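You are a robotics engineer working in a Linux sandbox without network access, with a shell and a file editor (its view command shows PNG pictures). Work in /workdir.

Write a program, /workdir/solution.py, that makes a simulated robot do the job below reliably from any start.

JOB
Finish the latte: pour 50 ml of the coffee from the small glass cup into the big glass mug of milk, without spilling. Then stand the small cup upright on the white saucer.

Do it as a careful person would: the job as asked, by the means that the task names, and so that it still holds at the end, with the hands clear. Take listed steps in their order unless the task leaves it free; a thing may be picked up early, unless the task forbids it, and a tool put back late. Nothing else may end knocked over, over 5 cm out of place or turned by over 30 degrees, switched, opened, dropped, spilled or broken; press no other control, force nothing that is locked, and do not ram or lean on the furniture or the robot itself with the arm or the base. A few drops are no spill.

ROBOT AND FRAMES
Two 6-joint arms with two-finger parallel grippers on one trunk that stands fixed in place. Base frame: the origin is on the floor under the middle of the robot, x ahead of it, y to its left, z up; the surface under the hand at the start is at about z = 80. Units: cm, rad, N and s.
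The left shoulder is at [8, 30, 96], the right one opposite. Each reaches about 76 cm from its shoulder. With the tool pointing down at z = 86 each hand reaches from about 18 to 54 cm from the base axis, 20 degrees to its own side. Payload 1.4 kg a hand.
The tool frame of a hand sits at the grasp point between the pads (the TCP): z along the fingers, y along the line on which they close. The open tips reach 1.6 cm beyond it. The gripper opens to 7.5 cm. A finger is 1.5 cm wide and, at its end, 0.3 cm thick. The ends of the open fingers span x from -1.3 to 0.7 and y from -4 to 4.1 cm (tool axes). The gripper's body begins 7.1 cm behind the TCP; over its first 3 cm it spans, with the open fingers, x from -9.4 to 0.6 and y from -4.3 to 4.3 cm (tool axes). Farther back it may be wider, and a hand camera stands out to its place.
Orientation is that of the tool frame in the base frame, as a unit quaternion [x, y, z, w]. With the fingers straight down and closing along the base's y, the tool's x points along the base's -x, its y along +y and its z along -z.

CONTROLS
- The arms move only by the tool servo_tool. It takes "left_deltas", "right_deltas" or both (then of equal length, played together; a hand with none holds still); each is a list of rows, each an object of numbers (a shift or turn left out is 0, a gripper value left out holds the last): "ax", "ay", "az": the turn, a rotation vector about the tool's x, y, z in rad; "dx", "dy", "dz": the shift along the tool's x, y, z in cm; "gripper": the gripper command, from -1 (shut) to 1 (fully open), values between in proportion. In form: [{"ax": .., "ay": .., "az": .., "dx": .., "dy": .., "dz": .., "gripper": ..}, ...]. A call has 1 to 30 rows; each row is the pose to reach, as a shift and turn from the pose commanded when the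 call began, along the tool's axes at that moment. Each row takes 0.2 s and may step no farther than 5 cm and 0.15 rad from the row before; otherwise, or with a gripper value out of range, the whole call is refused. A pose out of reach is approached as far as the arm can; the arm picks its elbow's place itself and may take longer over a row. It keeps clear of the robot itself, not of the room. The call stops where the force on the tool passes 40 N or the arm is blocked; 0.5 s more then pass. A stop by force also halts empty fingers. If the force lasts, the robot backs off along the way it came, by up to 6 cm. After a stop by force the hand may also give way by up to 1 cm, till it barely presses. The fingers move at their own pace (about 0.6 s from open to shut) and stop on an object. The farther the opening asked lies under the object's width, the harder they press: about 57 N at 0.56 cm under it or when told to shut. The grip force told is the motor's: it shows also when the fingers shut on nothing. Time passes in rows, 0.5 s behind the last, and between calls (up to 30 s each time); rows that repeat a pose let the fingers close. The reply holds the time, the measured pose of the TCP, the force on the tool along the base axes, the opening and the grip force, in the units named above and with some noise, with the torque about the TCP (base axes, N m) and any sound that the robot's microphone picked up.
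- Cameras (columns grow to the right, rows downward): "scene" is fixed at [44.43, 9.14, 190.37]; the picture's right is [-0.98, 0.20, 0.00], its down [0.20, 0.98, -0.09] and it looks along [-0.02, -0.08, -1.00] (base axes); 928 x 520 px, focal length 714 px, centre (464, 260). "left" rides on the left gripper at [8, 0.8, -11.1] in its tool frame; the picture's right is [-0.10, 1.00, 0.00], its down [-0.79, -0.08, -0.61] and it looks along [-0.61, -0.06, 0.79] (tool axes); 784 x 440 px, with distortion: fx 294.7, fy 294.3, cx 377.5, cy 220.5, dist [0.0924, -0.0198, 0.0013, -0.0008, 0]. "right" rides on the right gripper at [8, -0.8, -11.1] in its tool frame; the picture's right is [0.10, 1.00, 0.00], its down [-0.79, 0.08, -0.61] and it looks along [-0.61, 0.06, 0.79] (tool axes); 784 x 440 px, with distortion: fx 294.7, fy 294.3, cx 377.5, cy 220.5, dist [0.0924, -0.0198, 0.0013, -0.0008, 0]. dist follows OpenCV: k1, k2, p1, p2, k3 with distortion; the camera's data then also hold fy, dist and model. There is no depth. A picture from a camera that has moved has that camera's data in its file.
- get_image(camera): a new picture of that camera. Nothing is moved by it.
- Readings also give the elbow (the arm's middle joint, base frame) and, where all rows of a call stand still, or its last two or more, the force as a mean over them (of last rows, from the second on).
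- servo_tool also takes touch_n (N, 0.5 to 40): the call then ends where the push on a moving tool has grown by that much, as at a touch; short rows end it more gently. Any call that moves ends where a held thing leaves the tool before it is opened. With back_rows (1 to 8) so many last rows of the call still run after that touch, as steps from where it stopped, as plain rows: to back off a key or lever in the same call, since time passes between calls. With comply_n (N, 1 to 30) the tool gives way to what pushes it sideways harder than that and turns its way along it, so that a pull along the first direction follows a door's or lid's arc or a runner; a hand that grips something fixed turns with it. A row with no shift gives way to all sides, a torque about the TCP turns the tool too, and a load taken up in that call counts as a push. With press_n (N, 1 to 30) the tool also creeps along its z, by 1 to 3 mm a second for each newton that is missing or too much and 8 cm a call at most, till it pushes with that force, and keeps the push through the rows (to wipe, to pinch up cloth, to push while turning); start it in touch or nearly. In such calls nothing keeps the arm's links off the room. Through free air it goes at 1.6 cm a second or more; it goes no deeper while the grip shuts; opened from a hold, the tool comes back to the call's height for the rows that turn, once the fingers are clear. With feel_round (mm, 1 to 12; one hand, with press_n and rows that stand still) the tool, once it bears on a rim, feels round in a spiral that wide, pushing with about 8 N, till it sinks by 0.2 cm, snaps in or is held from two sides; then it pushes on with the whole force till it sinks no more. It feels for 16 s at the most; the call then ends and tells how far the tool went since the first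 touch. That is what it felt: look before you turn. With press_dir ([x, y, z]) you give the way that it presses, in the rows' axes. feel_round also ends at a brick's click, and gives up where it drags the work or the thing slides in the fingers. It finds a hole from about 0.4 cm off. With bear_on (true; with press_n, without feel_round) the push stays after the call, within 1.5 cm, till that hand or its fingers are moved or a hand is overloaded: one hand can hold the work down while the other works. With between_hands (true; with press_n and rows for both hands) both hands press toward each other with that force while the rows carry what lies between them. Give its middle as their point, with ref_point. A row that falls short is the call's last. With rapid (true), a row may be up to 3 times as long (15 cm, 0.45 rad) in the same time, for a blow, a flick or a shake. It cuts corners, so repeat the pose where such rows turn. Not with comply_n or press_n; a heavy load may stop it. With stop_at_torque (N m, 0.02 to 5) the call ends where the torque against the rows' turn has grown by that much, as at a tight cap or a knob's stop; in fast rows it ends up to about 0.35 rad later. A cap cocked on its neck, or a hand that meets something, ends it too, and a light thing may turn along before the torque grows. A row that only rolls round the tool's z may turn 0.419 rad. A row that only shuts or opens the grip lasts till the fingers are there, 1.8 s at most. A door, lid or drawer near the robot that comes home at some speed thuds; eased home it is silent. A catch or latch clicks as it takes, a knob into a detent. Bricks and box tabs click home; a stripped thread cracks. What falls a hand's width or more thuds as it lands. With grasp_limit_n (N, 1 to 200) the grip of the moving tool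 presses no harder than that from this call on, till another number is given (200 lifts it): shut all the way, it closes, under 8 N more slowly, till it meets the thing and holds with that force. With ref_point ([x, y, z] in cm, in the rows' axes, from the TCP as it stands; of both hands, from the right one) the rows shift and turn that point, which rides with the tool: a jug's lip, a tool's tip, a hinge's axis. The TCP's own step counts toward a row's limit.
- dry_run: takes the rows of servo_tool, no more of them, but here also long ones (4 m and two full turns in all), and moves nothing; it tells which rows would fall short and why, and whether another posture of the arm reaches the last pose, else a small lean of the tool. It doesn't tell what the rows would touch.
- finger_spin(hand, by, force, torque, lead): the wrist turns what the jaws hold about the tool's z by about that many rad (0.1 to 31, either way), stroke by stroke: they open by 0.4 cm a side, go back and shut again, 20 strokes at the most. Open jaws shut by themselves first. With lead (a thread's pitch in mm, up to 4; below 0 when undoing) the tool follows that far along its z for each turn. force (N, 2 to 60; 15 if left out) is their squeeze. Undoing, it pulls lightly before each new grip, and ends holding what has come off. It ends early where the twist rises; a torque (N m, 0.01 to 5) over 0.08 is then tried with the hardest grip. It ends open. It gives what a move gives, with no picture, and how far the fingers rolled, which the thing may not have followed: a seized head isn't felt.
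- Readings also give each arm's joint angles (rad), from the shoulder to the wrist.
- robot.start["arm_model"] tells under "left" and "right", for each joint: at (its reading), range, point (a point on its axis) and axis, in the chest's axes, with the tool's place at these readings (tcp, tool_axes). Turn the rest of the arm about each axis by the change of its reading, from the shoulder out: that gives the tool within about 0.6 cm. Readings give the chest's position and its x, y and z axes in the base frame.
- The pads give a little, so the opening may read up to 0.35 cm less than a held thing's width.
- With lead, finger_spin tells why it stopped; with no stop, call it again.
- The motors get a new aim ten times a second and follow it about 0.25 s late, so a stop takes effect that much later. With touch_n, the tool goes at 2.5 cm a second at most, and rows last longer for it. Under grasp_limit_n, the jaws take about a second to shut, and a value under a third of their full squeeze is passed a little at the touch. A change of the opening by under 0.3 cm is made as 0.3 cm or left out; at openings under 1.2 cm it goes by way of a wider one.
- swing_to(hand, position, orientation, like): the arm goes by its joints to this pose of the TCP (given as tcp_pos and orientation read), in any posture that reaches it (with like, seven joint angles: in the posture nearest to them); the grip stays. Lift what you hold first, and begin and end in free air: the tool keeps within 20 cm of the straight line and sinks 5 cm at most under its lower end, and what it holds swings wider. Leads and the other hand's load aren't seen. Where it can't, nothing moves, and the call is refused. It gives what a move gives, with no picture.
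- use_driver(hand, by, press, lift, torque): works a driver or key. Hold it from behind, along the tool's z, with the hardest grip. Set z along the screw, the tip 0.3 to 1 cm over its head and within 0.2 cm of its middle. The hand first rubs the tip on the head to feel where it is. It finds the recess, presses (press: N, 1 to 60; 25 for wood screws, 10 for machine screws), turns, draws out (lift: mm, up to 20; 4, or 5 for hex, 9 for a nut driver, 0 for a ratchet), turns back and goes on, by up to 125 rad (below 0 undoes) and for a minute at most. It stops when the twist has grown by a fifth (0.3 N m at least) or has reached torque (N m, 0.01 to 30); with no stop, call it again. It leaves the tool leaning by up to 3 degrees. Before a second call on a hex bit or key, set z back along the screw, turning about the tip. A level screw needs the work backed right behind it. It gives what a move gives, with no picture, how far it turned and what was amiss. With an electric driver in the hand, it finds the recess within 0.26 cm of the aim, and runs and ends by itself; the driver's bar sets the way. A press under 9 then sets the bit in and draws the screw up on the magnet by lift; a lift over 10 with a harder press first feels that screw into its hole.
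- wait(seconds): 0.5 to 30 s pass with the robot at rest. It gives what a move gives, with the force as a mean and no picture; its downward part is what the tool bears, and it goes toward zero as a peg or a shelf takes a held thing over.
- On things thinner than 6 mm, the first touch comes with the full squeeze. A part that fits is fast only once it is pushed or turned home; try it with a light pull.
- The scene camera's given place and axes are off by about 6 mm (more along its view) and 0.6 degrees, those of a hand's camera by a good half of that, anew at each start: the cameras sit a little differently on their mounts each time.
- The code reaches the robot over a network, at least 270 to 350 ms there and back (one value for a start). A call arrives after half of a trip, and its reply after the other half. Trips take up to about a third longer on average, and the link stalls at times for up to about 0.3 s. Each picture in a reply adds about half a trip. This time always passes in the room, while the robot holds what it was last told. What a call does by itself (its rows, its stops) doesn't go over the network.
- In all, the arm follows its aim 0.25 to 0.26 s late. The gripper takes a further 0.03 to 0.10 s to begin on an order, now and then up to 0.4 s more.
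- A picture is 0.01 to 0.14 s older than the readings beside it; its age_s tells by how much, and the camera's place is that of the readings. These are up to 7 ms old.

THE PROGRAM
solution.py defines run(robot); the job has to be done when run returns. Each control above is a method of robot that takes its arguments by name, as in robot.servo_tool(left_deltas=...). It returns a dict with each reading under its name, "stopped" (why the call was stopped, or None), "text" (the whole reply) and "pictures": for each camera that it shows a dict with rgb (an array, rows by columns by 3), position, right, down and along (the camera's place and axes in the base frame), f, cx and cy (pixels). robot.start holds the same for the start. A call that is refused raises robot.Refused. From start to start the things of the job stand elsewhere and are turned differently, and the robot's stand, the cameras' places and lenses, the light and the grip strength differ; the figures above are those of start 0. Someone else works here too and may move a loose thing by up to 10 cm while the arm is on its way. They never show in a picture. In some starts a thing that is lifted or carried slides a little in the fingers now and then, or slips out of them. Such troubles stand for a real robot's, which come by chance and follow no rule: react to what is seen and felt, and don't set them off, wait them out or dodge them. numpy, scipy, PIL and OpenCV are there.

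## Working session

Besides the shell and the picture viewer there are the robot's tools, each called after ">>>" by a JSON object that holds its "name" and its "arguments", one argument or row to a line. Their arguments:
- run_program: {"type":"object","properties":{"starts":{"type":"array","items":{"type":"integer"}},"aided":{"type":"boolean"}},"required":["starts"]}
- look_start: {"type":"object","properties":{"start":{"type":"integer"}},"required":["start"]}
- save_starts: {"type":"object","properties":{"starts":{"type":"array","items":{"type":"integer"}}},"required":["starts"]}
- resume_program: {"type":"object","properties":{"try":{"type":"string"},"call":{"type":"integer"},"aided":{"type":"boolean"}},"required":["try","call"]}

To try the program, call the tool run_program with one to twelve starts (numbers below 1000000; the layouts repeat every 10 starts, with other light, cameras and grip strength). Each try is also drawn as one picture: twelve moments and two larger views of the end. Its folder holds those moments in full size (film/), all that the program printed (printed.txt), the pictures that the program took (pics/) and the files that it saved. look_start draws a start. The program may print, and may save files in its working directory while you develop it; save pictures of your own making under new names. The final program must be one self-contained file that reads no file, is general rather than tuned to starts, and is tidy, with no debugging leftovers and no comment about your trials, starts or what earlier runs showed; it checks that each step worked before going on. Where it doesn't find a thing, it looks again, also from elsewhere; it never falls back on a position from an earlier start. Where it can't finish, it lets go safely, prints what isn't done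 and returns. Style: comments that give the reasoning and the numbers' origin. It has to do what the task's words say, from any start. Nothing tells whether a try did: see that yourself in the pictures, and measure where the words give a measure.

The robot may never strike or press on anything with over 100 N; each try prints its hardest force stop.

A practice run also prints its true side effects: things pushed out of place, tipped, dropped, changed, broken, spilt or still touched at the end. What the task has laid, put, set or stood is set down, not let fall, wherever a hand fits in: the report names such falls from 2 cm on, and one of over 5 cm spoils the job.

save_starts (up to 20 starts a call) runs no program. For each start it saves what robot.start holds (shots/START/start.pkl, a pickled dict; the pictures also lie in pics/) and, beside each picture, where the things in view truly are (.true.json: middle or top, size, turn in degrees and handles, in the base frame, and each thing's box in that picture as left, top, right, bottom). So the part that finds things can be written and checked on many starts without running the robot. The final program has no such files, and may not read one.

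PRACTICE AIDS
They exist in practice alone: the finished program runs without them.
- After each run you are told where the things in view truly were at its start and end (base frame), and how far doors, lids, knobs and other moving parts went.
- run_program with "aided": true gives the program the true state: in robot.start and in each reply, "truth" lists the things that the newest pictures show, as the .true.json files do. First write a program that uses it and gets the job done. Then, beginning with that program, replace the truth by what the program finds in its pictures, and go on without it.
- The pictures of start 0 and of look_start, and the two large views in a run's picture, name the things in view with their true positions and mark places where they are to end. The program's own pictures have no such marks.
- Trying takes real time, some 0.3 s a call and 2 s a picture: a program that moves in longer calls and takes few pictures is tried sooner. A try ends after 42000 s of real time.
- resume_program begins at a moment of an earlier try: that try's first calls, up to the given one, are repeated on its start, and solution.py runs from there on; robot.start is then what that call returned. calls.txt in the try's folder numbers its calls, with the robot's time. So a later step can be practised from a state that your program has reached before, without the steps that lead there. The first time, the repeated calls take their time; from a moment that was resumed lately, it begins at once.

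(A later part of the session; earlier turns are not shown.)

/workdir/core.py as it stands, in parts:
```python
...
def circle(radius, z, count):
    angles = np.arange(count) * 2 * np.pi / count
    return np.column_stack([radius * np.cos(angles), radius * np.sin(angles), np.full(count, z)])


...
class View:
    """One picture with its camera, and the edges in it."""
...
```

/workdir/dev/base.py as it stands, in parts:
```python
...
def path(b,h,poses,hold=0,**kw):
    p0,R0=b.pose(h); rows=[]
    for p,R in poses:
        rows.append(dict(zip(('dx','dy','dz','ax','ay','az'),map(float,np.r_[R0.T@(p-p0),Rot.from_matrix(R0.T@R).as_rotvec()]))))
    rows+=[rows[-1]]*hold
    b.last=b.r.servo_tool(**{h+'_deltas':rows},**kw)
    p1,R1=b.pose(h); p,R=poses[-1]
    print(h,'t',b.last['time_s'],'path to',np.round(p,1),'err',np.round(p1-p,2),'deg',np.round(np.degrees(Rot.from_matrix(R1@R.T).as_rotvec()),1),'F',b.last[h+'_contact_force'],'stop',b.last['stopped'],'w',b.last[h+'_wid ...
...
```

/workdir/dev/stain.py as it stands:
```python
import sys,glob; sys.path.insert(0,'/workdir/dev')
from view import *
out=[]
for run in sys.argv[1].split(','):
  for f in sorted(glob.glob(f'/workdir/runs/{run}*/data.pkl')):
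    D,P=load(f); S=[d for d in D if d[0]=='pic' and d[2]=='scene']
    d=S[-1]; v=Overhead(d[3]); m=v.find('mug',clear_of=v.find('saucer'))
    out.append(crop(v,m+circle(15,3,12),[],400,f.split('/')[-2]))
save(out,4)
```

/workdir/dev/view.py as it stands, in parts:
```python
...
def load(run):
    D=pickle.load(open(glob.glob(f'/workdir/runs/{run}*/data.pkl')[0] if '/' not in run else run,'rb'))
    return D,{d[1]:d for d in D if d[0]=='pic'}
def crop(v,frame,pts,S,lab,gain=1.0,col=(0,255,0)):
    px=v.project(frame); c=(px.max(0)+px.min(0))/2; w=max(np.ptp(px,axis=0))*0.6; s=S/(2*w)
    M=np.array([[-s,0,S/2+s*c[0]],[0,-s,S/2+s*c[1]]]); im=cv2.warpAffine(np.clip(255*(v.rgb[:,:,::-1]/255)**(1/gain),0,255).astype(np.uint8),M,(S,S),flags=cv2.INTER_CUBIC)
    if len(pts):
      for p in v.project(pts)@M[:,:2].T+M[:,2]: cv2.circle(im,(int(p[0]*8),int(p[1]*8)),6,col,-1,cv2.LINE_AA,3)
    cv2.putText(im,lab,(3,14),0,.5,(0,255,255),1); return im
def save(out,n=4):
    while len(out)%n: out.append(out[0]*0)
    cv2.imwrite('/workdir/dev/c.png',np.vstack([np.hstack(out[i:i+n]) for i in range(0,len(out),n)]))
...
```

>>> {"name": "run_program", "arguments": {
  "starts": [18,28,38,15,12,39],
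  "aided": true
}}

```text
start 18: the program ran to its end; ended at 146 s after 69 calls; force stops 0; side effects: none; picture: runs/020_start18/film.png
truly, at the start (base frame, cm): small glass cup middle [34.1, 21.6, 83.8], turned 170.0 degrees; double-wall glass mug middle [52.0, 25.1, 85.2], turned 155.0 degrees; saucer middle [55.8, -12.1, 81.0], turned 15.0 degrees; used vanilla coffee capsule middle [51.7, 43.7, 81.4], turned -86.0 degrees; steam wand middle [57.1, 50.8, 94.0], turned to 0.0 degrees (shut 0.0, open 72.0); steam machine drip tray middle [54.2, 53.3, 82.8], turned -55.0 degrees; steam machine brew button middle [53.8, 49.7, 103.1], slid to -0.0 (shut 0.0, open 0.2); decaf coffee capsule middle [67.4, -36.6, 81.8], turned 55.0 degrees; dark coffee capsule middle [68.3, -27.1, 81.8], turned -38.0 degrees; cup size dial middle [53.2, 49.5, 106.3], turned to -50.0 degrees (shut -50.0, open 50.0); folding cup shelf middle [50.1, 57.9, 94.5], turned to 92.0 degrees (shut 0.0, open 92.0); milk thermometer middle [67.9, 34.0, 81.2], turned 103.0 degrees; mild coffee capsule middle [72.7, -31.9, 81.8], turned 104.0 degrees; dark coffee capsule middle [72.8, -27.5, 81.8], turned 62.0 degrees; steam machine power switch middle [64.2, 53.2, 87.3], turned to 22.0 degrees (shut -22.0, open 22.0); decaf coffee capsule middle [72.3, -36.8, 81.8], turned -180.0 degrees
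truly, at the end (base frame, cm): small glass cup middle [55.3, -12.0, 84.4], turned 156.0 degrees; double-wall glass mug middle [52.0, 25.1, 85.2], turned 156.0 degrees; saucer middle [55.8, -12.1, 81.0], turned 15.0 degrees; cup size dial middle [53.2, 49.5, 106.3], turned to -50.0 degrees (shut -50.0, open 50.0); steam machine brew button middle [53.8, 49.7, 103.1], slid to -0.0 (shut 0.0, open 0.2); folding cup shelf middle [50.1, 57.9, 94.5], turned to 92.0 degrees (shut 0.0, open 92.0); used vanilla coffee capsule middle [51.7, 43.7, 81.4], turned -86.0 degrees; steam wand middle [57.1, 50.8, 94.0], turned to 0.0 degrees (shut 0.0, open 72.0); steam machine drip tray middle [54.2, 53.3, 82.8], turned -55.0 degrees; steam machine capsule lid middle [57.7, 55.8, 110.5], turned to -0.0 degrees (shut 0.0, open 100.0); steam machine power switch middle [64.2, 53.2, 87.3], turned to 22.0 degrees (shut -22.0, open 22.0); decaf coffee capsule middle [67.4, -36.6, 81.8], turned 55.0 degrees; steam espresso machine middle [66.4, 61.8, 95.6], turned -55.0 degrees; dark coffee capsule middle [68.3, -27.1, 81.8], turned -38.0 degrees; milk thermometer middle [67.9, 34.0, 81.2], turned 103.0 degrees; vanilla coffee capsule middle [72.2, -41.9, 81.8], turned 105.0 degrees
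truly, parts that move: steam wand turns from 0 (shut) to 72 (open) degrees: 0 at the start, 0 to 0 on the way, 0 at the end; steam machine brew button slides from 0 (shut) to 2 (open) mm: -0 at the start, -0 to -0 on the way, -0 at the end; cup size dial turns from -50 (shut) to 50 (open) degrees: -50 at the start, -50 to -50 on the way, -50 at the end; folding cup shelf turns from 0 (shut) to 92 (open) degrees: 92 at the start, 92 to 92 on the way, 92 at the end; steam machine power switch turns from -22 (shut) to 22 (open) degrees: 22 at the start, 22 to 22 on the way, 22 at the end; steam machine capsule lid turns from 0 (shut) to 100 (open) degrees: -0 at the start, -0 to -0 on the way, -0 at the end; frother button slides from 0 (shut) to 2 (open) mm: -0 at the start, -0 to -0 on the way, -0 at the end; milk spout turns from 0 (shut) to 75 (open) degrees: 0 at the start, 0 to 0 on the way, 0 at the end
29.1 ml poured, 40.4 ml left in the cup
50.9 ml poured, 18.6 ml left in the cup

start 28: the program ran to its end; ended at 156 s after 70 calls; force stops 0; side effects: none; picture: runs/020_start28/film.png
truly, at the start (base frame, cm): small glass cup middle [34.1, 21.6, 83.8], turned 170.0 degrees; double-wall glass mug middle [52.0, 25.1, 85.2], turned 155.0 degrees; saucer middle [55.8, -12.1, 81.0], turned 15.0 degrees; used vanilla coffee capsule middle [51.7, 43.7, 81.4], turned -86.0 degrees; steam wand middle [57.1, 50.8, 94.0], turned to 0.0 degrees (shut 0.0, open 72.0); steam machine drip tray middle [54.2, 53.3, 82.8], turned -55.0 degrees; steam machine brew button middle [53.8, 49.7, 103.1], slid to -0.0 (shut 0.0, open 0.2); decaf coffee capsule middle [67.4, -36.6, 81.8], turned 55.0 degrees; dark coffee capsule middle [68.3, -27.1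, 81.8], turned -38.0 degrees; cup size dial middle [53.2, 49.5, 106.3], turned to -50.0 degrees (shut -50.0, open 50.0); folding cup shelf middle [50.1, 57.9, 94.5], turned to 92.0 degrees (shut 0.0, open 92.0); milk thermometer middle [67.9, 34.0, 81.2], turned 103.0 degrees; mild coffee capsule middle [72.7, -31.9, 81.8], turned 104.0 degrees; dark coffee capsule middle [72.8, -27.5, 81.8], turned 62.0 degrees; steam machine power switch middle [64.2, 53.2, 87.3], turned to 22.0 degrees (shut -22.0, open 22.0); decaf coffee capsule middle [72.3, -36.8, 81.8], turned -180.0 degrees
truly, at the end (base frame, cm): small glass cup middle [55.2, -11.9, 84.4], turned 146.0 degrees; double-wall glass mug middle [52.0, 25.1, 85.2], turned 156.0 degrees; saucer middle [55.8, -12.1, 81.0], turned 15.0 degrees; steam machine brew button middle [53.8, 49.7, 103.1], slid to -0.0 (shut 0.0, open 0.2); cup size dial middle [53.2, 49.5, 106.3], turned to -50.0 degrees (shut -50.0, open 50.0); folding cup shelf middle [50.1, 57.9, 94.5], turned to 92.0 degrees (shut 0.0, open 92.0); used vanilla coffee capsule middle [51.7, 43.7, 81.4], turned -86.0 degrees; steam wand middle [57.1, 50.8, 94.0], turned to 0.0 degrees (shut 0.0, open 72.0); steam machine drip tray middle [54.2, 53.3, 82.8], turned -55.0 degrees; steam machine capsule lid middle [57.7, 55.8, 110.5], turned to -0.0 degrees (shut 0.0, open 100.0); steam machine power switch middle [64.2, 53.2, 87.3], turned to 22.0 degrees (shut -22.0, open 22.0); decaf coffee capsule middle [67.4, -36.6, 81.8], turned 55.0 degrees; steam espresso machine middle [66.4, 61.8, 95.6], turned -55.0 degrees; steam lever middle [62.1, 67.3, 103.0], turned to -0.0 degrees (shut 0.0, open 70.0); dark coffee capsule middle [68.3, -27.1, 81.8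], turned -38.0 degrees; milk thermometer middle [67.9, 34.0, 81.2], turned 103.0 degrees
truly, parts that move: steam wand turns from 0 (shut) to 72 (open) degrees: 0 at the start, 0 to 0 on the way, 0 at the end; steam machine brew button slides from 0 (shut) to 2 (open) mm: -0 at the start, -0 to -0 on the way, -0 at the end; cup size dial turns from -50 (shut) to 50 (open) degrees: -50 at the start, -50 to -50 on the way, -50 at the end; folding cup shelf turns from 0 (shut) to 92 (open) degrees: 92 at the start, 92 to 92 on the way, 92 at the end; steam machine power switch turns from -22 (shut) to 22 (open) degrees: 22 at the start, 22 to 22 on the way, 22 at the end; steam machine capsule lid turns from 0 (shut) to 100 (open) degrees: -0 at the start, -0 to -0 on the way, -0 at the end; steam lever turns from 0 (shut) to 70 (open) degrees: -0 at the start, -0 to -0 on the way, -0 at the end; frother button slides from 0 (shut) to 2 (open) mm: -0 at the start, -0 to -0 on the way, -0 at the end
32.1 ml poured, 38.2 ml left in the cup
50.3 ml poured, 20.0 ml left in the cup

start 38: the program ran to its end; ended at 297 s after 141 calls; force stops 0; side effects: none; picture: runs/020_start38/film.png
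truly, at the start (base frame, cm): small glass cup middle [34.1, 21.6, 83.8], turned 170.0 degrees; double-wall glass mug middle [52.0, 25.1, 85.2], turned 155.0 degrees; saucer middle [55.8, -12.1, 81.0], turned 15.0 degrees; used vanilla coffee capsule middle [51.7, 43.7, 81.4], turned -86.0 degrees; steam wand middle [57.1, 50.8, 94.0], turned to 0.0 degrees (shut 0.0, open 72.0); steam machine drip tray middle [54.2, 53.3, 82.8], turned -55.0 degrees; decaf coffee capsule middle [67.4, -36.6, 81.8], turned 55.0 degrees; cup size dial middle [53.2, 49.5, 106.3], turned to -50.0 degrees (shut -50.0, open 50.0); dark coffee capsule middle [68.3, -27.1, 81.8], turned -38.0 degrees; folding cup shelf middle [50.1, 57.9, 94.5], turned to 92.0 degrees (shut 0.0, open 92.0); milk thermometer middle [67.9, 34.0, 81.2], turned 103.0 degrees; steam machine power switch middle [64.2, 53.2, 87.3], turned to 22.0 degrees (shut -22.0, open 22.0); mild coffee capsule middle [72.7, -31.9, 81.8], turned 104.0 degrees; decaf coffee capsule middle [72.3, -36.8, 81.8], turned -180.0 degrees; dark coffee capsule middle [72.8, -27.5, 81.8], turned 62.0 degrees; wooden capsule tray middle [72.5, -34.5, 80.9], turned -93.0 degrees
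truly, at the end (base frame, cm): small glass cup middle [45.6, -10.3, 84.4], turned 134.0 degrees; double-wall glass mug middle [52.0, 25.1, 85.2], turned 156.0 degrees; saucer middle [46.3, -10.9, 81.0], turned 16.0 degrees; cup size dial middle [53.2, 49.5, 106.3], turned to -50.0 degrees (shut -50.0, open 50.0); folding cup shelf middle [50.1, 57.9, 94.5], turned to 92.0 degrees (shut 0.0, open 92.0); used vanilla coffee capsule middle [51.7, 43.7, 81.4], turned -86.0 degrees; steam wand middle [57.1, 50.8, 94.0], turned to 0.0 degrees (shut 0.0, open 72.0); steam machine drip tray middle [54.2, 53.3, 82.8], turned -55.0 degrees; steam machine capsule lid middle [57.7, 55.8, 110.5], turned to -0.0 degrees (shut 0.0, open 100.0); steam machine power switch middle [64.2, 53.2, 87.3], turned to 22.0 degrees (shut -22.0, open 22.0); decaf coffee capsule middle [67.4, -36.6, 81.8], turned 55.0 degrees; steam espresso machine middle [66.4, 61.8, 95.6], turned -55.0 degrees; steam lever middle [62.1, 67.3, 103.0], turned to -0.0 degrees (shut 0.0, open 70.0); dark coffee capsule middle [68.3, -27.1, 81.8], turned -38.0 degrees; milk thermometer middle [67.9, 34.0, 81.2], turned 103.0 degrees; vanilla coffee capsule middle [72.2, -41.9, 81.8], turned 105.0 degrees
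truly, parts that move: steam wand turns from 0 (shut) to 72 (open) degrees: 0 at the start, 0 to 0 on the way, 0 at the end; cup size dial turns from -50 (shut) to 50 (open) degrees: -50 at the start, -50 to -50 on the way, -50 at the end; folding cup shelf turns from 0 (shut) to 92 (open) degrees: 92 at the start, 92 to 92 on the way, 92 at the end; steam machine power switch turns from -22 (shut) to 22 (open) degrees: 22 at the start, 22 to 22 on the way, 22 at the end; steam machine capsule lid turns from 0 (shut) to 100 (open) degrees: -0 at the start, -0 to -0 on the way, -0 at the end; steam lever turns from 0 (shut) to 70 (open) degrees: -0 at the start, -0 to -0 on the way, -0 at the end; frother button slides from 0 (shut) to 2 (open) mm: -0 at the start, -0 to -0 on the way, -0 at the end; milk spout turns from 0 (shut) to 75 (open) degrees: 0 at the start, 0 to 0 on the way, 0 at the end
30.9 ml poured, 39.3 ml left in the cup
33.7 ml poured, 36.6 ml left in the cup
47.9 ml poured, 22.4 ml left in the cup

start 15: the program ran to its end; ended at 257 s after 119 calls; force stops 0; side effects: none; picture: runs/020_start15/film.png
truly, at the start (base frame, cm): small glass cup middle [40.0, 6.7, 83.8], turned 70.0 degrees; double-wall glass mug middle [60.0, 14.7, 85.2], turned -96.0 degrees; saucer middle [49.8, -21.9, 81.0], turned 72.0 degrees; steam machine drip tray middle [59.2, 48.3, 82.8], turned -55.0 degrees; steam wand middle [62.1, 45.8, 94.0], turned to 0.0 degrees (shut 0.0, open 72.0); folding cup shelf middle [55.1, 52.9, 94.5], turned to 92.0 degrees (shut 0.0, open 92.0); steam machine brew button middle [58.8, 44.7, 103.1], slid to -0.0 (shut 0.0, open 0.2); cup size dial middle [58.2, 44.5, 106.3], turned to -50.0 degrees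 (shut -50.0, open 50.0); dark coffee capsule middle [73.3, -32.1, 81.8], turned -38.0 degrees; steam machine power switch middle [69.2, 48.2, 87.3], turned to 22.0 degrees (shut -22.0, open 22.0); decaf coffee capsule middle [72.4, -41.6, 81.8], turned 55.0 degrees; milk thermometer middle [72.9, 29.0, 81.2], turned 103.0 degrees; steam machine capsule lid middle [62.7, 50.8, 110.5], turned to -0.0 degrees (shut 0.0, open 100.0); dark coffee capsule middle [77.8, -32.5, 81.8], turned 62.0 degrees; mild coffee capsule middle [77.7, -36.9, 81.8], turned 104.0 degrees; wooden capsule tray middle [77.5, -39.5, 80.9], turned -93.0 degrees
truly, at the end (base frame, cm): small glass cup middle [50.7, -21.2, 84.4], turned 41.0 degrees; double-wall glass mug middle [60.0, 14.7, 85.2], turned -96.0 degrees; saucer middle [49.8, -21.9, 81.0], turned 72.0 degrees; folding cup shelf middle [55.1, 52.9, 94.5], turned to 92.0 degrees (shut 0.0, open 92.0); cup size dial middle [58.2, 44.5, 106.3], turned to -50.0 degrees (shut -50.0, open 50.0); steam machine brew button middle [58.8, 44.7, 103.1], slid to -0.0 (shut 0.0, open 0.2); used vanilla coffee capsule middle [56.7, 38.7, 81.4], turned -86.0 degrees; steam wand middle [62.1, 45.8, 94.0], turned to 0.0 degrees (shut 0.0, open 72.0); steam machine drip tray middle [59.2, 48.3, 82.8], turned -55.0 degrees; steam machine capsule lid middle [62.7, 50.8, 110.5], turned to -0.0 degrees (shut 0.0, open 100.0); steam machine power switch middle [69.2, 48.2, 87.3], turned to 22.0 degrees (shut -22.0, open 22.0); steam lever middle [67.1, 62.3, 103.0], turned to -0.0 degrees (shut 0.0, open 70.0); steam espresso machine middle [71.4, 56.8, 95.6], turned -55.0 degrees; decaf coffee capsule middle [72.4, -41.6, 81.8], turned 55.0 degrees
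truly, parts that move: steam wand turns from 0 (shut) to 72 (open) degrees: 0 at the start, 0 to 0 on the way, 0 at the end; folding cup shelf turns from 0 (shut) to 92 (open) degrees: 92 at the start, 92 to 92 on the way, 92 at the end; steam machine brew button slides from 0 (shut) to 2 (open) mm: -0 at the start, -0 to -0 on the way, -0 at the end; cup size dial turns from -50 (shut) to 50 (open) degrees: -50 at the start, -50 to -50 on the way, -50 at the end; steam machine power switch turns from -22 (shut) to 22 (open) degrees: 22 at the start, 22 to 22 on the way, 22 at the end; steam machine capsule lid turns from 0 (shut) to 100 (open) degrees: -0 at the start, -0 to -0 on the way, -0 at the end; steam lever turns from 0 (shut) to 70 (open) degrees: -0 at the start, -0 to -0 on the way, -0 at the end; milk spout turns from 0 (shut) to 75 (open) degrees: 0 at the start, 0 to 0 on the way, 0 at the end
27.7 ml poured, 43.1 ml left in the cup
50.9 ml poured, 19.9 ml left in the cup

start 12: the program ran to its end; ended at 281 s after 140 calls; force stops 0; side effects: none; picture: runs/020_start12/film.png
truly, at the start (base frame, cm): small glass cup middle [37.7, 7.2, 83.8], turned 178.0 degrees; double-wall glass mug middle [55.4, 17.2, 85.2], turned -173.0 degrees; saucer middle [51.8, -20.6, 81.0], turned -7.0 degrees; used vanilla coffee capsule middle [56.7, 38.7, 81.4], turned -86.0 degrees; steam machine drip tray middle [59.2, 48.3, 82.8], turned -55.0 degrees; steam wand middle [62.1, 45.8, 94.0], turned to 0.0 degrees (shut 0.0, open 72.0); steam machine brew button middle [58.8, 44.7, 103.1], slid to -0.0 (shut 0.0, open 0.2); folding cup shelf middle [55.1, 52.9, 94.5], turned to 92.0 degrees (shut 0.0, open 92.0); cup size dial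 middle [58.2, 44.5, 106.3], turned to -50.0 degrees (shut -50.0, open 50.0); dark coffee capsule middle [73.3, -32.1, 81.8], turned -38.0 degrees; decaf coffee capsule middle [72.4, -41.6, 81.8], turned 55.0 degrees; milk thermometer middle [72.9, 29.0, 81.2], turned 103.0 degrees; steam machine capsule lid middle [62.7, 50.8, 110.5], turned to -0.0 degrees (shut 0.0, open 100.0); dark coffee capsule middle [77.8, -32.5, 81.8], turned 62.0 degrees; mild coffee capsule middle [77.7, -36.9, 81.8], turned 104.0 degrees; wooden capsule tray middle [77.5, -39.5, 80.9], turned -93.0 degrees
truly, at the end (base frame, cm): small glass cup middle [51.2, -21.4, 84.4], turned -132.0 degrees; double-wall glass mug middle [55.4, 17.2, 85.2], turned -172.0 degrees; saucer middle [51.8, -20.6, 81.0], turned -7.0 degrees; pressure gauge needle middle [55.7, 48.8, 106.3], turned to 0.0 degrees (shut -3.0, open 273.0); cup size dial middle [58.2, 44.5, 106.3], turned to -50.0 degrees (shut -50.0, open 50.0); folding cup shelf middle [55.1, 52.9, 94.5], turned to 92.0 degrees (shut 0.0, open 92.0); steam machine brew button middle [58.8, 44.7, 103.1], slid to -0.0 (shut 0.0, open 0.2); used vanilla coffee capsule middle [56.7, 38.7, 81.4], turned -86.0 degrees; steam wand middle [62.1, 45.8, 94.0], turned to 0.0 degrees (shut 0.0, open 72.0); steam machine drip tray middle [59.2, 48.3, 82.8], turned -55.0 degrees; steam machine capsule lid middle [62.7, 50.8, 110.5], turned to -0.0 degrees (shut 0.0, open 100.0); steam machine power switch middle [69.2, 48.2, 87.3], turned to 22.0 degrees (shut -22.0, open 22.0); steam espresso machine middle [71.4, 56.8, 95.6], turned -55.0 degrees; decaf coffee capsule middle [72.4, -41.6, 81.8], turned 55.0 degrees
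truly, parts that move: steam wand turns from 0 (shut) to 72 (open) degrees: 0 at the start, 0 to 0 on the way, 0 at the end; steam machine brew button slides from 0 (shut) to 2 (open) mm: -0 at the start, -0 to -0 on the way, -0 at the end; folding cup shelf turns from 0 (shut) to 92 (open) degrees: 92 at the start, 92 to 92 on the way, 92 at the end; cup size dial turns from -50 (shut) to 50 (open) degrees: -50 at the start, -50 to -50 on the way, -50 at the end; steam machine capsule lid turns from 0 (shut) to 100 (open) degrees: -0 at the start, -0 to -0 on the way, -0 at the end; frother button slides from 0 (shut) to 2 (open) mm: -0 at the start, -0 to -0 on the way, -0 at the end; milk spout turns from 0 (shut) to 75 (open) degrees: 0 at the start, 0 to 0 on the way, 0 at the end; steam machine power switch turns from -22 (shut) to 22 (open) degrees: 22 at the start, 22 to 22 on the way, 22 at the end
the cup has slid in the fingers; taking it anew
29.8 ml poured, 41.0 ml left in the cup
52.2 ml poured, 18.6 ml left in the cup

start 39: the program ran to its end; ended at 222 s after 107 calls; force stops 0; side effects: none; picture: runs/020_start39/film.png
truly, at the start (base frame, cm): small glass cup middle [42.0, 9.4, 83.8], turned 99.0 degrees; double-wall glass mug middle [58.1, 27.3, 85.2], turned 39.0 degrees; saucer middle [62.4, -14.9, 81.0], turned 20.0 degrees; steam machine drip tray middle [64.2, 53.3, 82.8], turned -55.0 degrees; steam wand middle [67.1, 50.8, 94.0], turned to 0.0 degrees (shut 0.0, open 72.0); folding cup shelf middle [60.1, 57.9, 94.5], turned to 92.0 degrees (shut 0.0, open 92.0); decaf coffee capsule middle [77.4, -36.6, 81.8], turned 55.0 degrees; dark coffee capsule middle [78.3, -27.1, 81.8], turned -38.0 degrees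; steam machine power switch middle [74.2, 53.2, 87.3], turned to 22.0 degrees (shut -22.0, open 22.0); milk thermometer middle [77.9, 34.0, 81.2], turned 103.0 degrees; mild coffee capsule middle [82.7, -31.9, 81.8], turned 104.0 degrees; decaf coffee capsule middle [82.3, -36.8, 81.8], turned -180.0 degrees; dark coffee capsule middle [82.8, -27.5, 81.8], turned 62.0 degrees; wooden capsule tray middle [82.5, -34.5, 80.9], turned -93.0 degrees; vanilla coffee capsule middle [82.2, -41.9, 81.8], turned 105.0 degrees
truly, at the end (base frame, cm): small glass cup middle [61.5, -14.9, 84.4], turned -170.0 degrees; double-wall glass mug middle [58.1, 27.3, 85.2], turned 39.0 degrees; saucer middle [62.4, -14.9, 81.0], turned 20.0 degrees; cup size dial middle [63.2, 49.5, 106.3], turned to -50.0 degrees (shut -50.0, open 50.0); steam machine brew button middle [63.8, 49.7, 103.1], slid to -0.0 (shut 0.0, open 0.2); folding cup shelf middle [60.1, 57.9, 94.5], turned to 92.0 degrees (shut 0.0, open 92.0); used vanilla coffee capsule middle [61.7, 43.7, 81.4], turned -86.0 degrees; steam wand middle [67.1, 50.8, 94.0], turned to 0.0 degrees (shut 0.0, open 72.0); steam machine drip tray middle [64.2, 53.3, 82.8], turned -55.0 degrees; steam machine capsule lid middle [67.7, 55.8, 110.5], turned to -0.0 degrees (shut 0.0, open 100.0)
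truly, parts that move: steam wand turns from 0 (shut) to 72 (open) degrees: 0 at the start, 0 to 0 on the way, 0 at the end; folding cup shelf turns from 0 (shut) to 92 (open) degrees: 92 at the start, 92 to 92 on the way, 92 at the end; steam machine power switch turns from -22 (shut) to 22 (open) degrees: 22 at the start, 22 to 22 on the way, 22 at the end; milk spout turns from 0 (shut) to 75 (open) degrees: 0 at the start, 0 to 0 on the way, 0 at the end; frother button slides from 0 (shut) to 2 (open) mm: -0 at the start, -0 to -0 on the way, -0 at the end; froth dial turns from -60 (shut) to 60 (open) degrees: 60 at the start, 60 to 60 on the way, 60 at the end; latte machine capsule lid turns from 0 (shut) to 85 (open) degrees: -0 at the start, -0 to -0 on the way, -0 at the end; steam machine brew button slides from 0 (shut) to 2 (open) mm: -0 at the start, -0 to -0 on the way, -0 at the end
27.8 ml poured, 42.5 ml left in the cup
48.9 ml poured, 21.3 ml left in the cup
```

```bash
cd /workdir; python3 dev/sum.py 020; python3 dev/stain.py 020; grep -E "SURVEY|CHOOSE|FIT.*(aim|put_on)|TILT|release" runs/020_start38/log.txt | cut -c1-210
```

```text
== 020_start12 280.8 s
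  scores {'approach': (13, 0.61, 0.71), 'see_held_cup': (24, 0.24, 0.71), 'aim': (3, 0.53, 0.65), 'put_on_saucer': (2, 0.81, 0.85)}
   left -4 handle rel -173 | left -7 handle rel 178 | right 29 handle rel 172
   levels 25:69.1 54:69.9 62:71.7 66:72.7 69:41.1 71:40.4 73:41.0 75:40.3 78:18.6 80:19.1 82:17.1
   131.2 TILT heading 17 skew 45 26.0->63.6 reached 63.0 lip-mug [0.06, -0.4, 3.72]
   151.8 TILT heading 17 skew 45 26.0->74.0 reached 73.5 lip-mug [0.3, -0.02, 3.34]
   tcp in cup x -2.57 0.06 z 3.17 6.6 rot 3.7
   set_down steps ....|.........|......| surveys 8
== 020_start15 256.2 s
  scores {'approach': (7, 0.62, 0.68), 'see_held_cup': (22, 0.56, 0.69), 'aim': (4, 0.56, 0.62), 'put_on_saucer': (2, 0.82, 0.83)}
   left -95 handle rel 161 | right 49 handle rel 29
   levels 19:71.0 29:69.5 33:70.8 36:43.1 38:43.5 40:42.4 44:43.1 47:20.9 49:19.9 51:18.9
   81.7 TILT heading 31 skew 45 26.0->63.6 reached 63.3 lip-mug [0.08, -0.4, 4.81]
   106.6 TILT heading 31 skew 45 26.0->75.0 reached 75.0 lip-mug [0.13, 0.04, 3.78]
   tcp in cup x -0.23 0.08 z 2.96 3.39 rot 2.3
   set_down steps .........|.......| surveys 7
== 020_start18 145.8 s
  scores {'approach': (4, 0.5, 0.71), 'see_held_cup': (15, 0.51, 0.7), 'aim': (2, 0.58, 0.62), 'put_on_saucer': (2, 0.81, 0.84)}
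   left -23 handle rel -169
   levels 19:69.5 27:67.2 29:70.4 32:40.4 34:40.4 36:42.4 38:39.6 41:19.7 43:18.4 45:18.6
   61.9 TILT heading 24 skew 45 26.0->64.2 reached 63.5 lip-mug [0.45, 0.14, 3.58]
   83.2 TILT heading 24 skew 45 26.0->75.1 reached 74.6 lip-mug [0.15, 0.04, 3.02]
   tcp in cup x -0.29 -0.12 z 3.23 3.29 rot 1.2
   set_down steps ......| surveys 4
== 020_start28 155.1 s
  scores {'approach': (3, 0.58, 0.65), 'see_held_cup': (15, 0.55, 0.68), 'aim': (2, 0.61, 0.64), 'put_on_saucer': (2, 0.82, 0.84)}
   left -16 handle rel -176
   levels 17:70.3 25:68.7 27:70.4 30:38.3 32:37.3 34:38.2 36:38.3 39:20.0 41:20.8 43:18.9
   63.8 TILT heading 23 skew 45 26.0->63.8 reached 63.4 lip-mug [0.39, 0.1, 4.01]
   85.6 TILT heading 23 skew 45 26.0->73.2 reached 72.7 lip-mug [0.32, -0.1, 3.37]
   tcp in cup x -0.34 -0.15 z 3.4 3.47 rot 1.2
   set_down steps ......| surveys 4
== 020_start38 296.1 s
  scores {'approach': (9, 0.53, 0.67), 'see_held_cup': (28, 0.52, 0.69), 'aim': (6, 0.56, 0.64), 'put_on_saucer': (2, 0.81, 0.83)}
   left -21 handle rel -171 | left -34 handle rel -176
   levels 21:70.2 29:69.1 31:71.5 34:39.3 36:40.7 38:38.5 85:40.3 93:40.3 99:40.0 102:37.0 104:36.6 106:36.5 108:37.2 111:23.1 113:21.2 115:22.4
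   67.0 TILT heading 24 skew 45 26.0->63.9 reached 63.1 lip-mug [0.37, 0.01, 3.93]
   210.5 TILT heading 22 skew 45 26.0->63.9 reached 62.9 lip-mug [0.16, -0.16, 4.86]
   230.2 TILT heading 22 skew 45 26.0->72.5 reached 71.9 lip-mug [0.24, -0.03, 3.35]
   tcp in cup x -0.79 -0.22 z 2.01 3.23 rot 5.0
   set_down steps ..........|.......| surveys 7
== 020_start39 221.4 s
  scores {'approach': (6, 0.6, 0.73), 'see_held_cup': (21, 0.51, 0.71), 'aim': (3, 0.62, 0.66), 'put_on_saucer': (2, 0.84, 0.87)}
   left -75 handle rel 177 | right 30 handle rel 171
   levels 19:69.1 26:70.2 30:70.4 33:42.5 35:42.5 37:42.4 39:42.4 42:21.3 44:22.1 46:21.1
   70.4 TILT heading 25 skew 45 26.0->63.9 reached 62.8 lip-mug [0.39, 0.01, 4.16]
   91.0 TILT heading 25 skew 45 26.0->75.3 reached 74.1 lip-mug [0.23, -0.05, 3.25]
   tcp in cup x -0.69 0.17 z 3.07 3.5 rot 7.6
   set_down steps .........|......| surveys 7
   8.6 SURVEY [[35.5, 21.3, 80.0], [53.8, 24.3, 80.0], [56.2, -12.0, 80.0], 168.0]
   8.6 CHOOSE_GRASP ('left', -21, 'handle rel', -171)
  46.7 SURVEY [None, [53.8, 24.3, 80.0], [56.2, -12.0, 80.0], None]
  61.0 TILT heading 24 skew 45 0.0->26.0 reached 25.1 lip-mug [-0.73, -1.06, 9.26]
  61.0 FIT 31 aim score 0.64 at [52.87, 23.98, 90.61] d [-0.24, -0.71, 0.34] lean [-0.9, 1.0, 0.0] [([50.2, 19.4, 97.6], -147.0, 25)]
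  67.0 TILT heading 24 skew 45 26.0->63.9 reached 63.1 lip-mug [0.37, 0.01, 3.93]
  70.2 TILT heading 24 skew 45 63.9->26.0 reached 28.0 lip-mug [-0.25, -0.98, 8.76]
  73.5 TILT heading 24 skew 45 26.0->13.0 reached 12.8 lip-mug [-0.99, -2.49, 10.29]
  76.9 TILT heading 24 skew 45 13.0->0.0 reached 1.2 lip-mug [-1.54, -3.75, 11.72]
  81.6 TILT heading 24 skew 45 0.0->26.0 reached 24.5 lip-mug [-0.99, -1.91, 8.58]
  81.6 FIT 40 aim score 0.57 at [52.5, 23.69, 90.89] d [-0.37, -0.29, 0.28] lean [0.4, 0.3, 0.0] [([49.6, 17.9, 97.3], -148.0, 25)]
  86.3 TILT heading 24 skew 45 26.0->0.0 reached 1.4 lip-mug [-1.17, -3.66, 12.0]
  95.4 SURVEY [None, [53.8, 24.3, 80.0], [56.2, -12.0, 80.0], None]
 127.3 # 61 left 1 release<set_down<put_aside<pour [40.47, 1.3, 81.93] w 7.5 0.0 F [0.4, -0.5, -2.2] 
 137.9 SURVEY [[41.5, 0.9, 80.0], [53.8, 24.3, 80.0], [56.2, -12.0, 80.0], 150.0]
 137.9 CHOOSE_GRASP ('left', -34, 'handle rel', -176)
 182.7 SURVEY [None, [53.5, 24.0, 80.0], [46.6, -10.8, 80.0], None]
 198.2 TILT heading 22 skew 45 0.0->26.0 reached 25.1 lip-mug [-0.8, -1.65, 8.85]
 198.2 FIT 95 aim score 0.6 at [52.63, 23.76, 90.75] d [-0.65, 0.0, 0.61] lean [-0.0, 0.6, 0.0] [([50.0, 18.2, 97.0], -156.0, 25)]
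 201.1 FIT 97 aim score 0.6 at [52.6, 23.56, 90.82] d [-0.04, -0.2, 0.07] lean [0.2, 0.5, 0.0] [([49.5, 18.1, 96.8], -156.0, 26)]
 204.5 FIT 99 aim score 0.61 at [52.59, 23.59, 90.84] d [-0.0, 0.03, 0.02] lean [-0.2, 0.6, 0.0] [([49.4, 17.8, 97.7], -156.0, 26)]
 210.5 TILT heading 22 skew 45 26.0->63.9 reached 62.9 lip-mug [0.16, -0.16, 4.86]
 213.8 TILT heading 22 skew 45 63.9->26.0 reached 27.5 lip-mug [-0.69, -1.85, 8.29]
 217.2 TILT heading 22 skew 45 26.0->13.0 reached 13.1 lip-mug [-1.26, -2.88, 9.9]
 220.4 TILT heading 22 skew 45 13.0->0.0 reached 0.6 lip-mug [-1.54, -3.78, 10.96]
 224.6 TILT heading 22 skew 45 0.0->26.0 reached 24.8 lip-mug [-0.97, -1.8, 9.08]
 224.6 FIT 108 aim score 0.56 at [52.71, 23.88, 90.58] d [0.11, 0.29, -0.26] lean [-0.0, 0.7, 0.0] [([49.1, 17.8, 97.9], -156.0, 25)]
 230.2 TILT heading 22 skew 45 26.0->72.5 reached 71.9 lip-mug [0.24, -0.03, 3.35]
 233.9 TILT heading 22 skew 45 72.5->26.0 reached 27.8 lip-mug [-0.71, -1.83, 8.2]
 237.5 TILT heading 22 skew 45 26.0->13.0 reached 13.0 lip-mug [-1.14, -2.93, 9.98]
 241.1 TILT heading 22 skew 45 13.0->0.0 reached 0.7 lip-mug [-1.58, -3.73, 11.19]
 253.5 SURVEY [None, [53.5, 24.9, 80.0], [46.6, -10.8, 80.0], None]
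 268.3 FIT 125 put_on_saucer score 0.83 at [46.09, -11.25, 82.36] d [-0.29, -0.2, 0.52] lean [-1.5, 0.4, -0.0] [([40.8, -5.1, 89.9], 135.0, 1)]
 271.3 FIT 127 put_on_saucer score 0.81 at [45.87, -11.44, 82.43] d [-0.22, -0.19, 0.07] lean [-0.8, 0.3, -0.0] [([43.7, -8.0, 87.6], 134.0, 1)]
 284.3 # 136 left 1 release<set_down<put_on_saucer<serve [45.59, -11.01, 83.87] w 7.44 0.1 F [-0.2, 0.8, -1.0] 
 296.1 SURVEY [[46.6, -10.8, 80.6], [53.5, 24.9, 80.0], [46.6, -10.8, 80.0], 132.0]
```

View /workdir/dev/c.png

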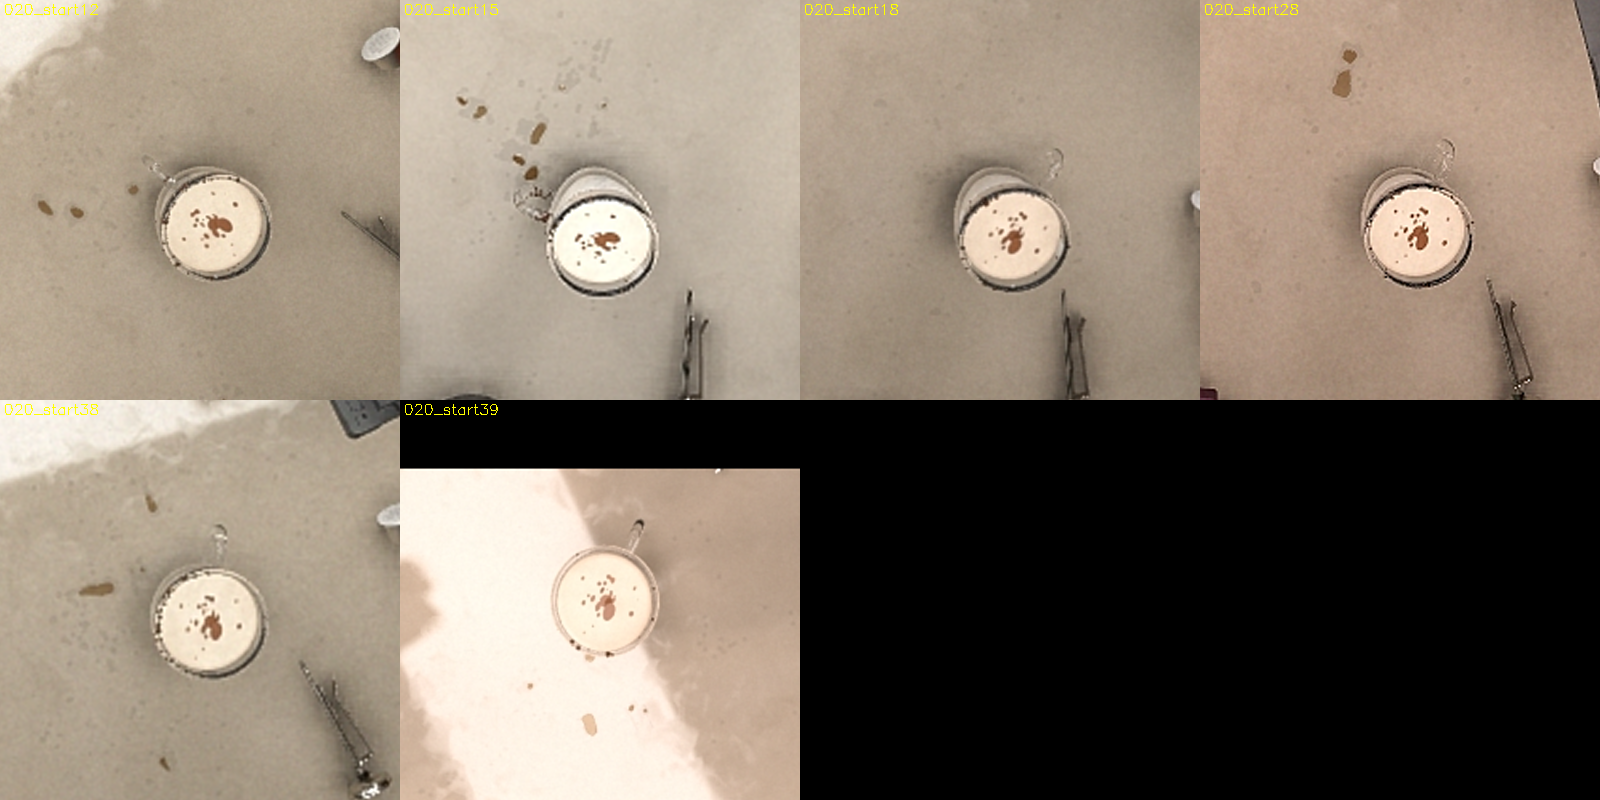

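```bash
cd /workdir; cat > dev/t19.py <<'E'
import sys; sys.path.insert(0,'/workdir/dev')
from view import *
D,P=load(sys.argv[1]); out=[]
rim=[d for d in D if d[0]=='fit' and d[2]=='aim'][-1][4][0]
for k in map(int,sys.argv[2].split(',')):
    v=View(P[k][3]); out.append(crop(v,np.vstack([rim+circle(5,0,12),rim+[0,0,9],rim-[0,0,4]]),[],480,str(k),1.3))
save(out,4)
E
python3 dev/t19.py 020_start15 33,36,38,40,44,47,49,51
```

```text
(no output)
```

View /workdir/dev/c.png

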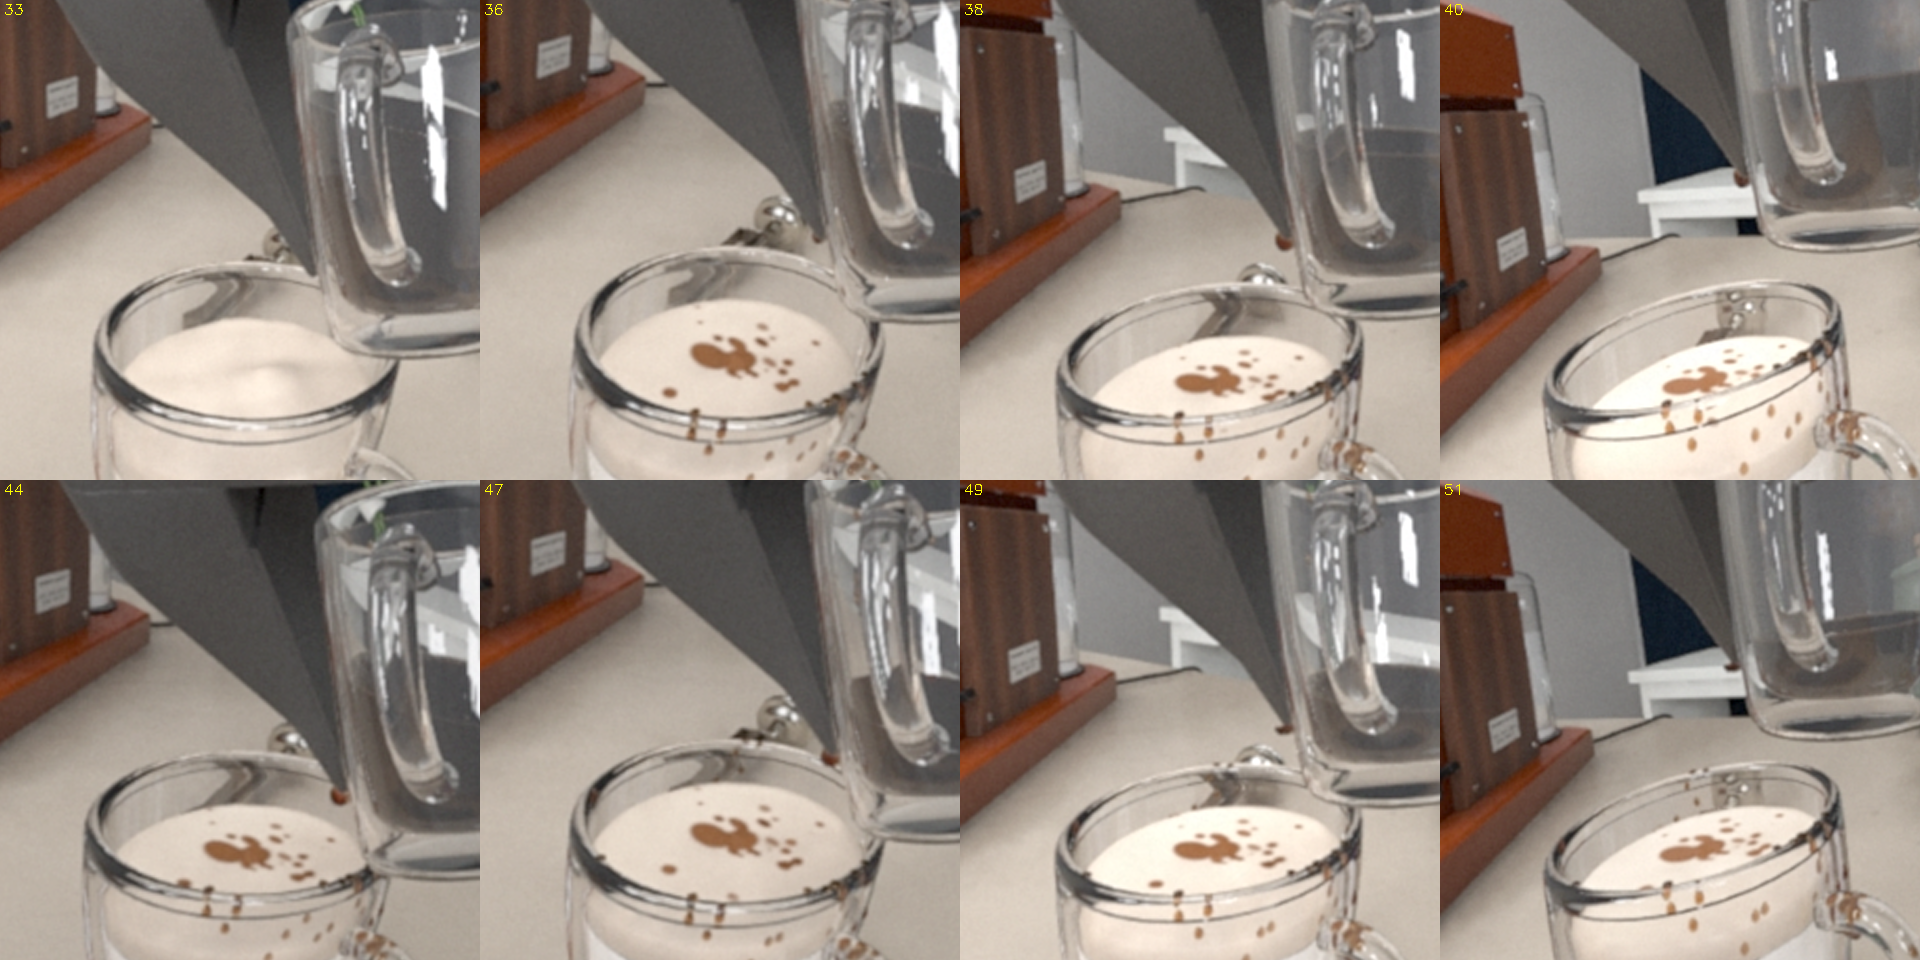

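```bash
cd /workdir; ls runs/004_start0 runs/004_start0/film runs/004_start0/pics | head -70; cat runs/004_start0/calls.txt | tail -5
```

```text
runs/004_start0:
at.pkl
at.png
back.pkl
back.png
back2.pkl
back2.png
calls.txt
film
film.png
pics
pre.pkl
pre.png
printed.txt
r28.pkl
r28.png
r40.pkl
r40.png
r50.pkl
r50.png
r58.pkl
r58.png
r66.pkl
r66.png
s0.pkl
s0.png
s1.pkl
s1.png
s28.pkl
s28.png
shut.pkl
shut.png
solution.py
t0.pkl
t0.png
t28.pkl
t28.png
t40.pkl
t40.png
t50.pkl
t50.png
t58.pkl
t58.png
t66.pkl
t66.png
up13.pkl
up13.png
up3.pkl
up3.png

runs/004_start0/film:
00_0s.png
01_8s.png
02_21s.png
03_32s.png
04_34s.png
05_42s.png
06_48s.png
07_51s.png
08_57s.png
09_63s.png
10_70s.png
11_74s.png

runs/004_start0/pics:
000_left.json
000_left.png
000_right.json
000_right.png
000_scene.json
41 64.5 s get_image
42 70.1 s servo_tool
43 70.5 s get_image
44 73.5 s wait
45 73.9 s get_image
```

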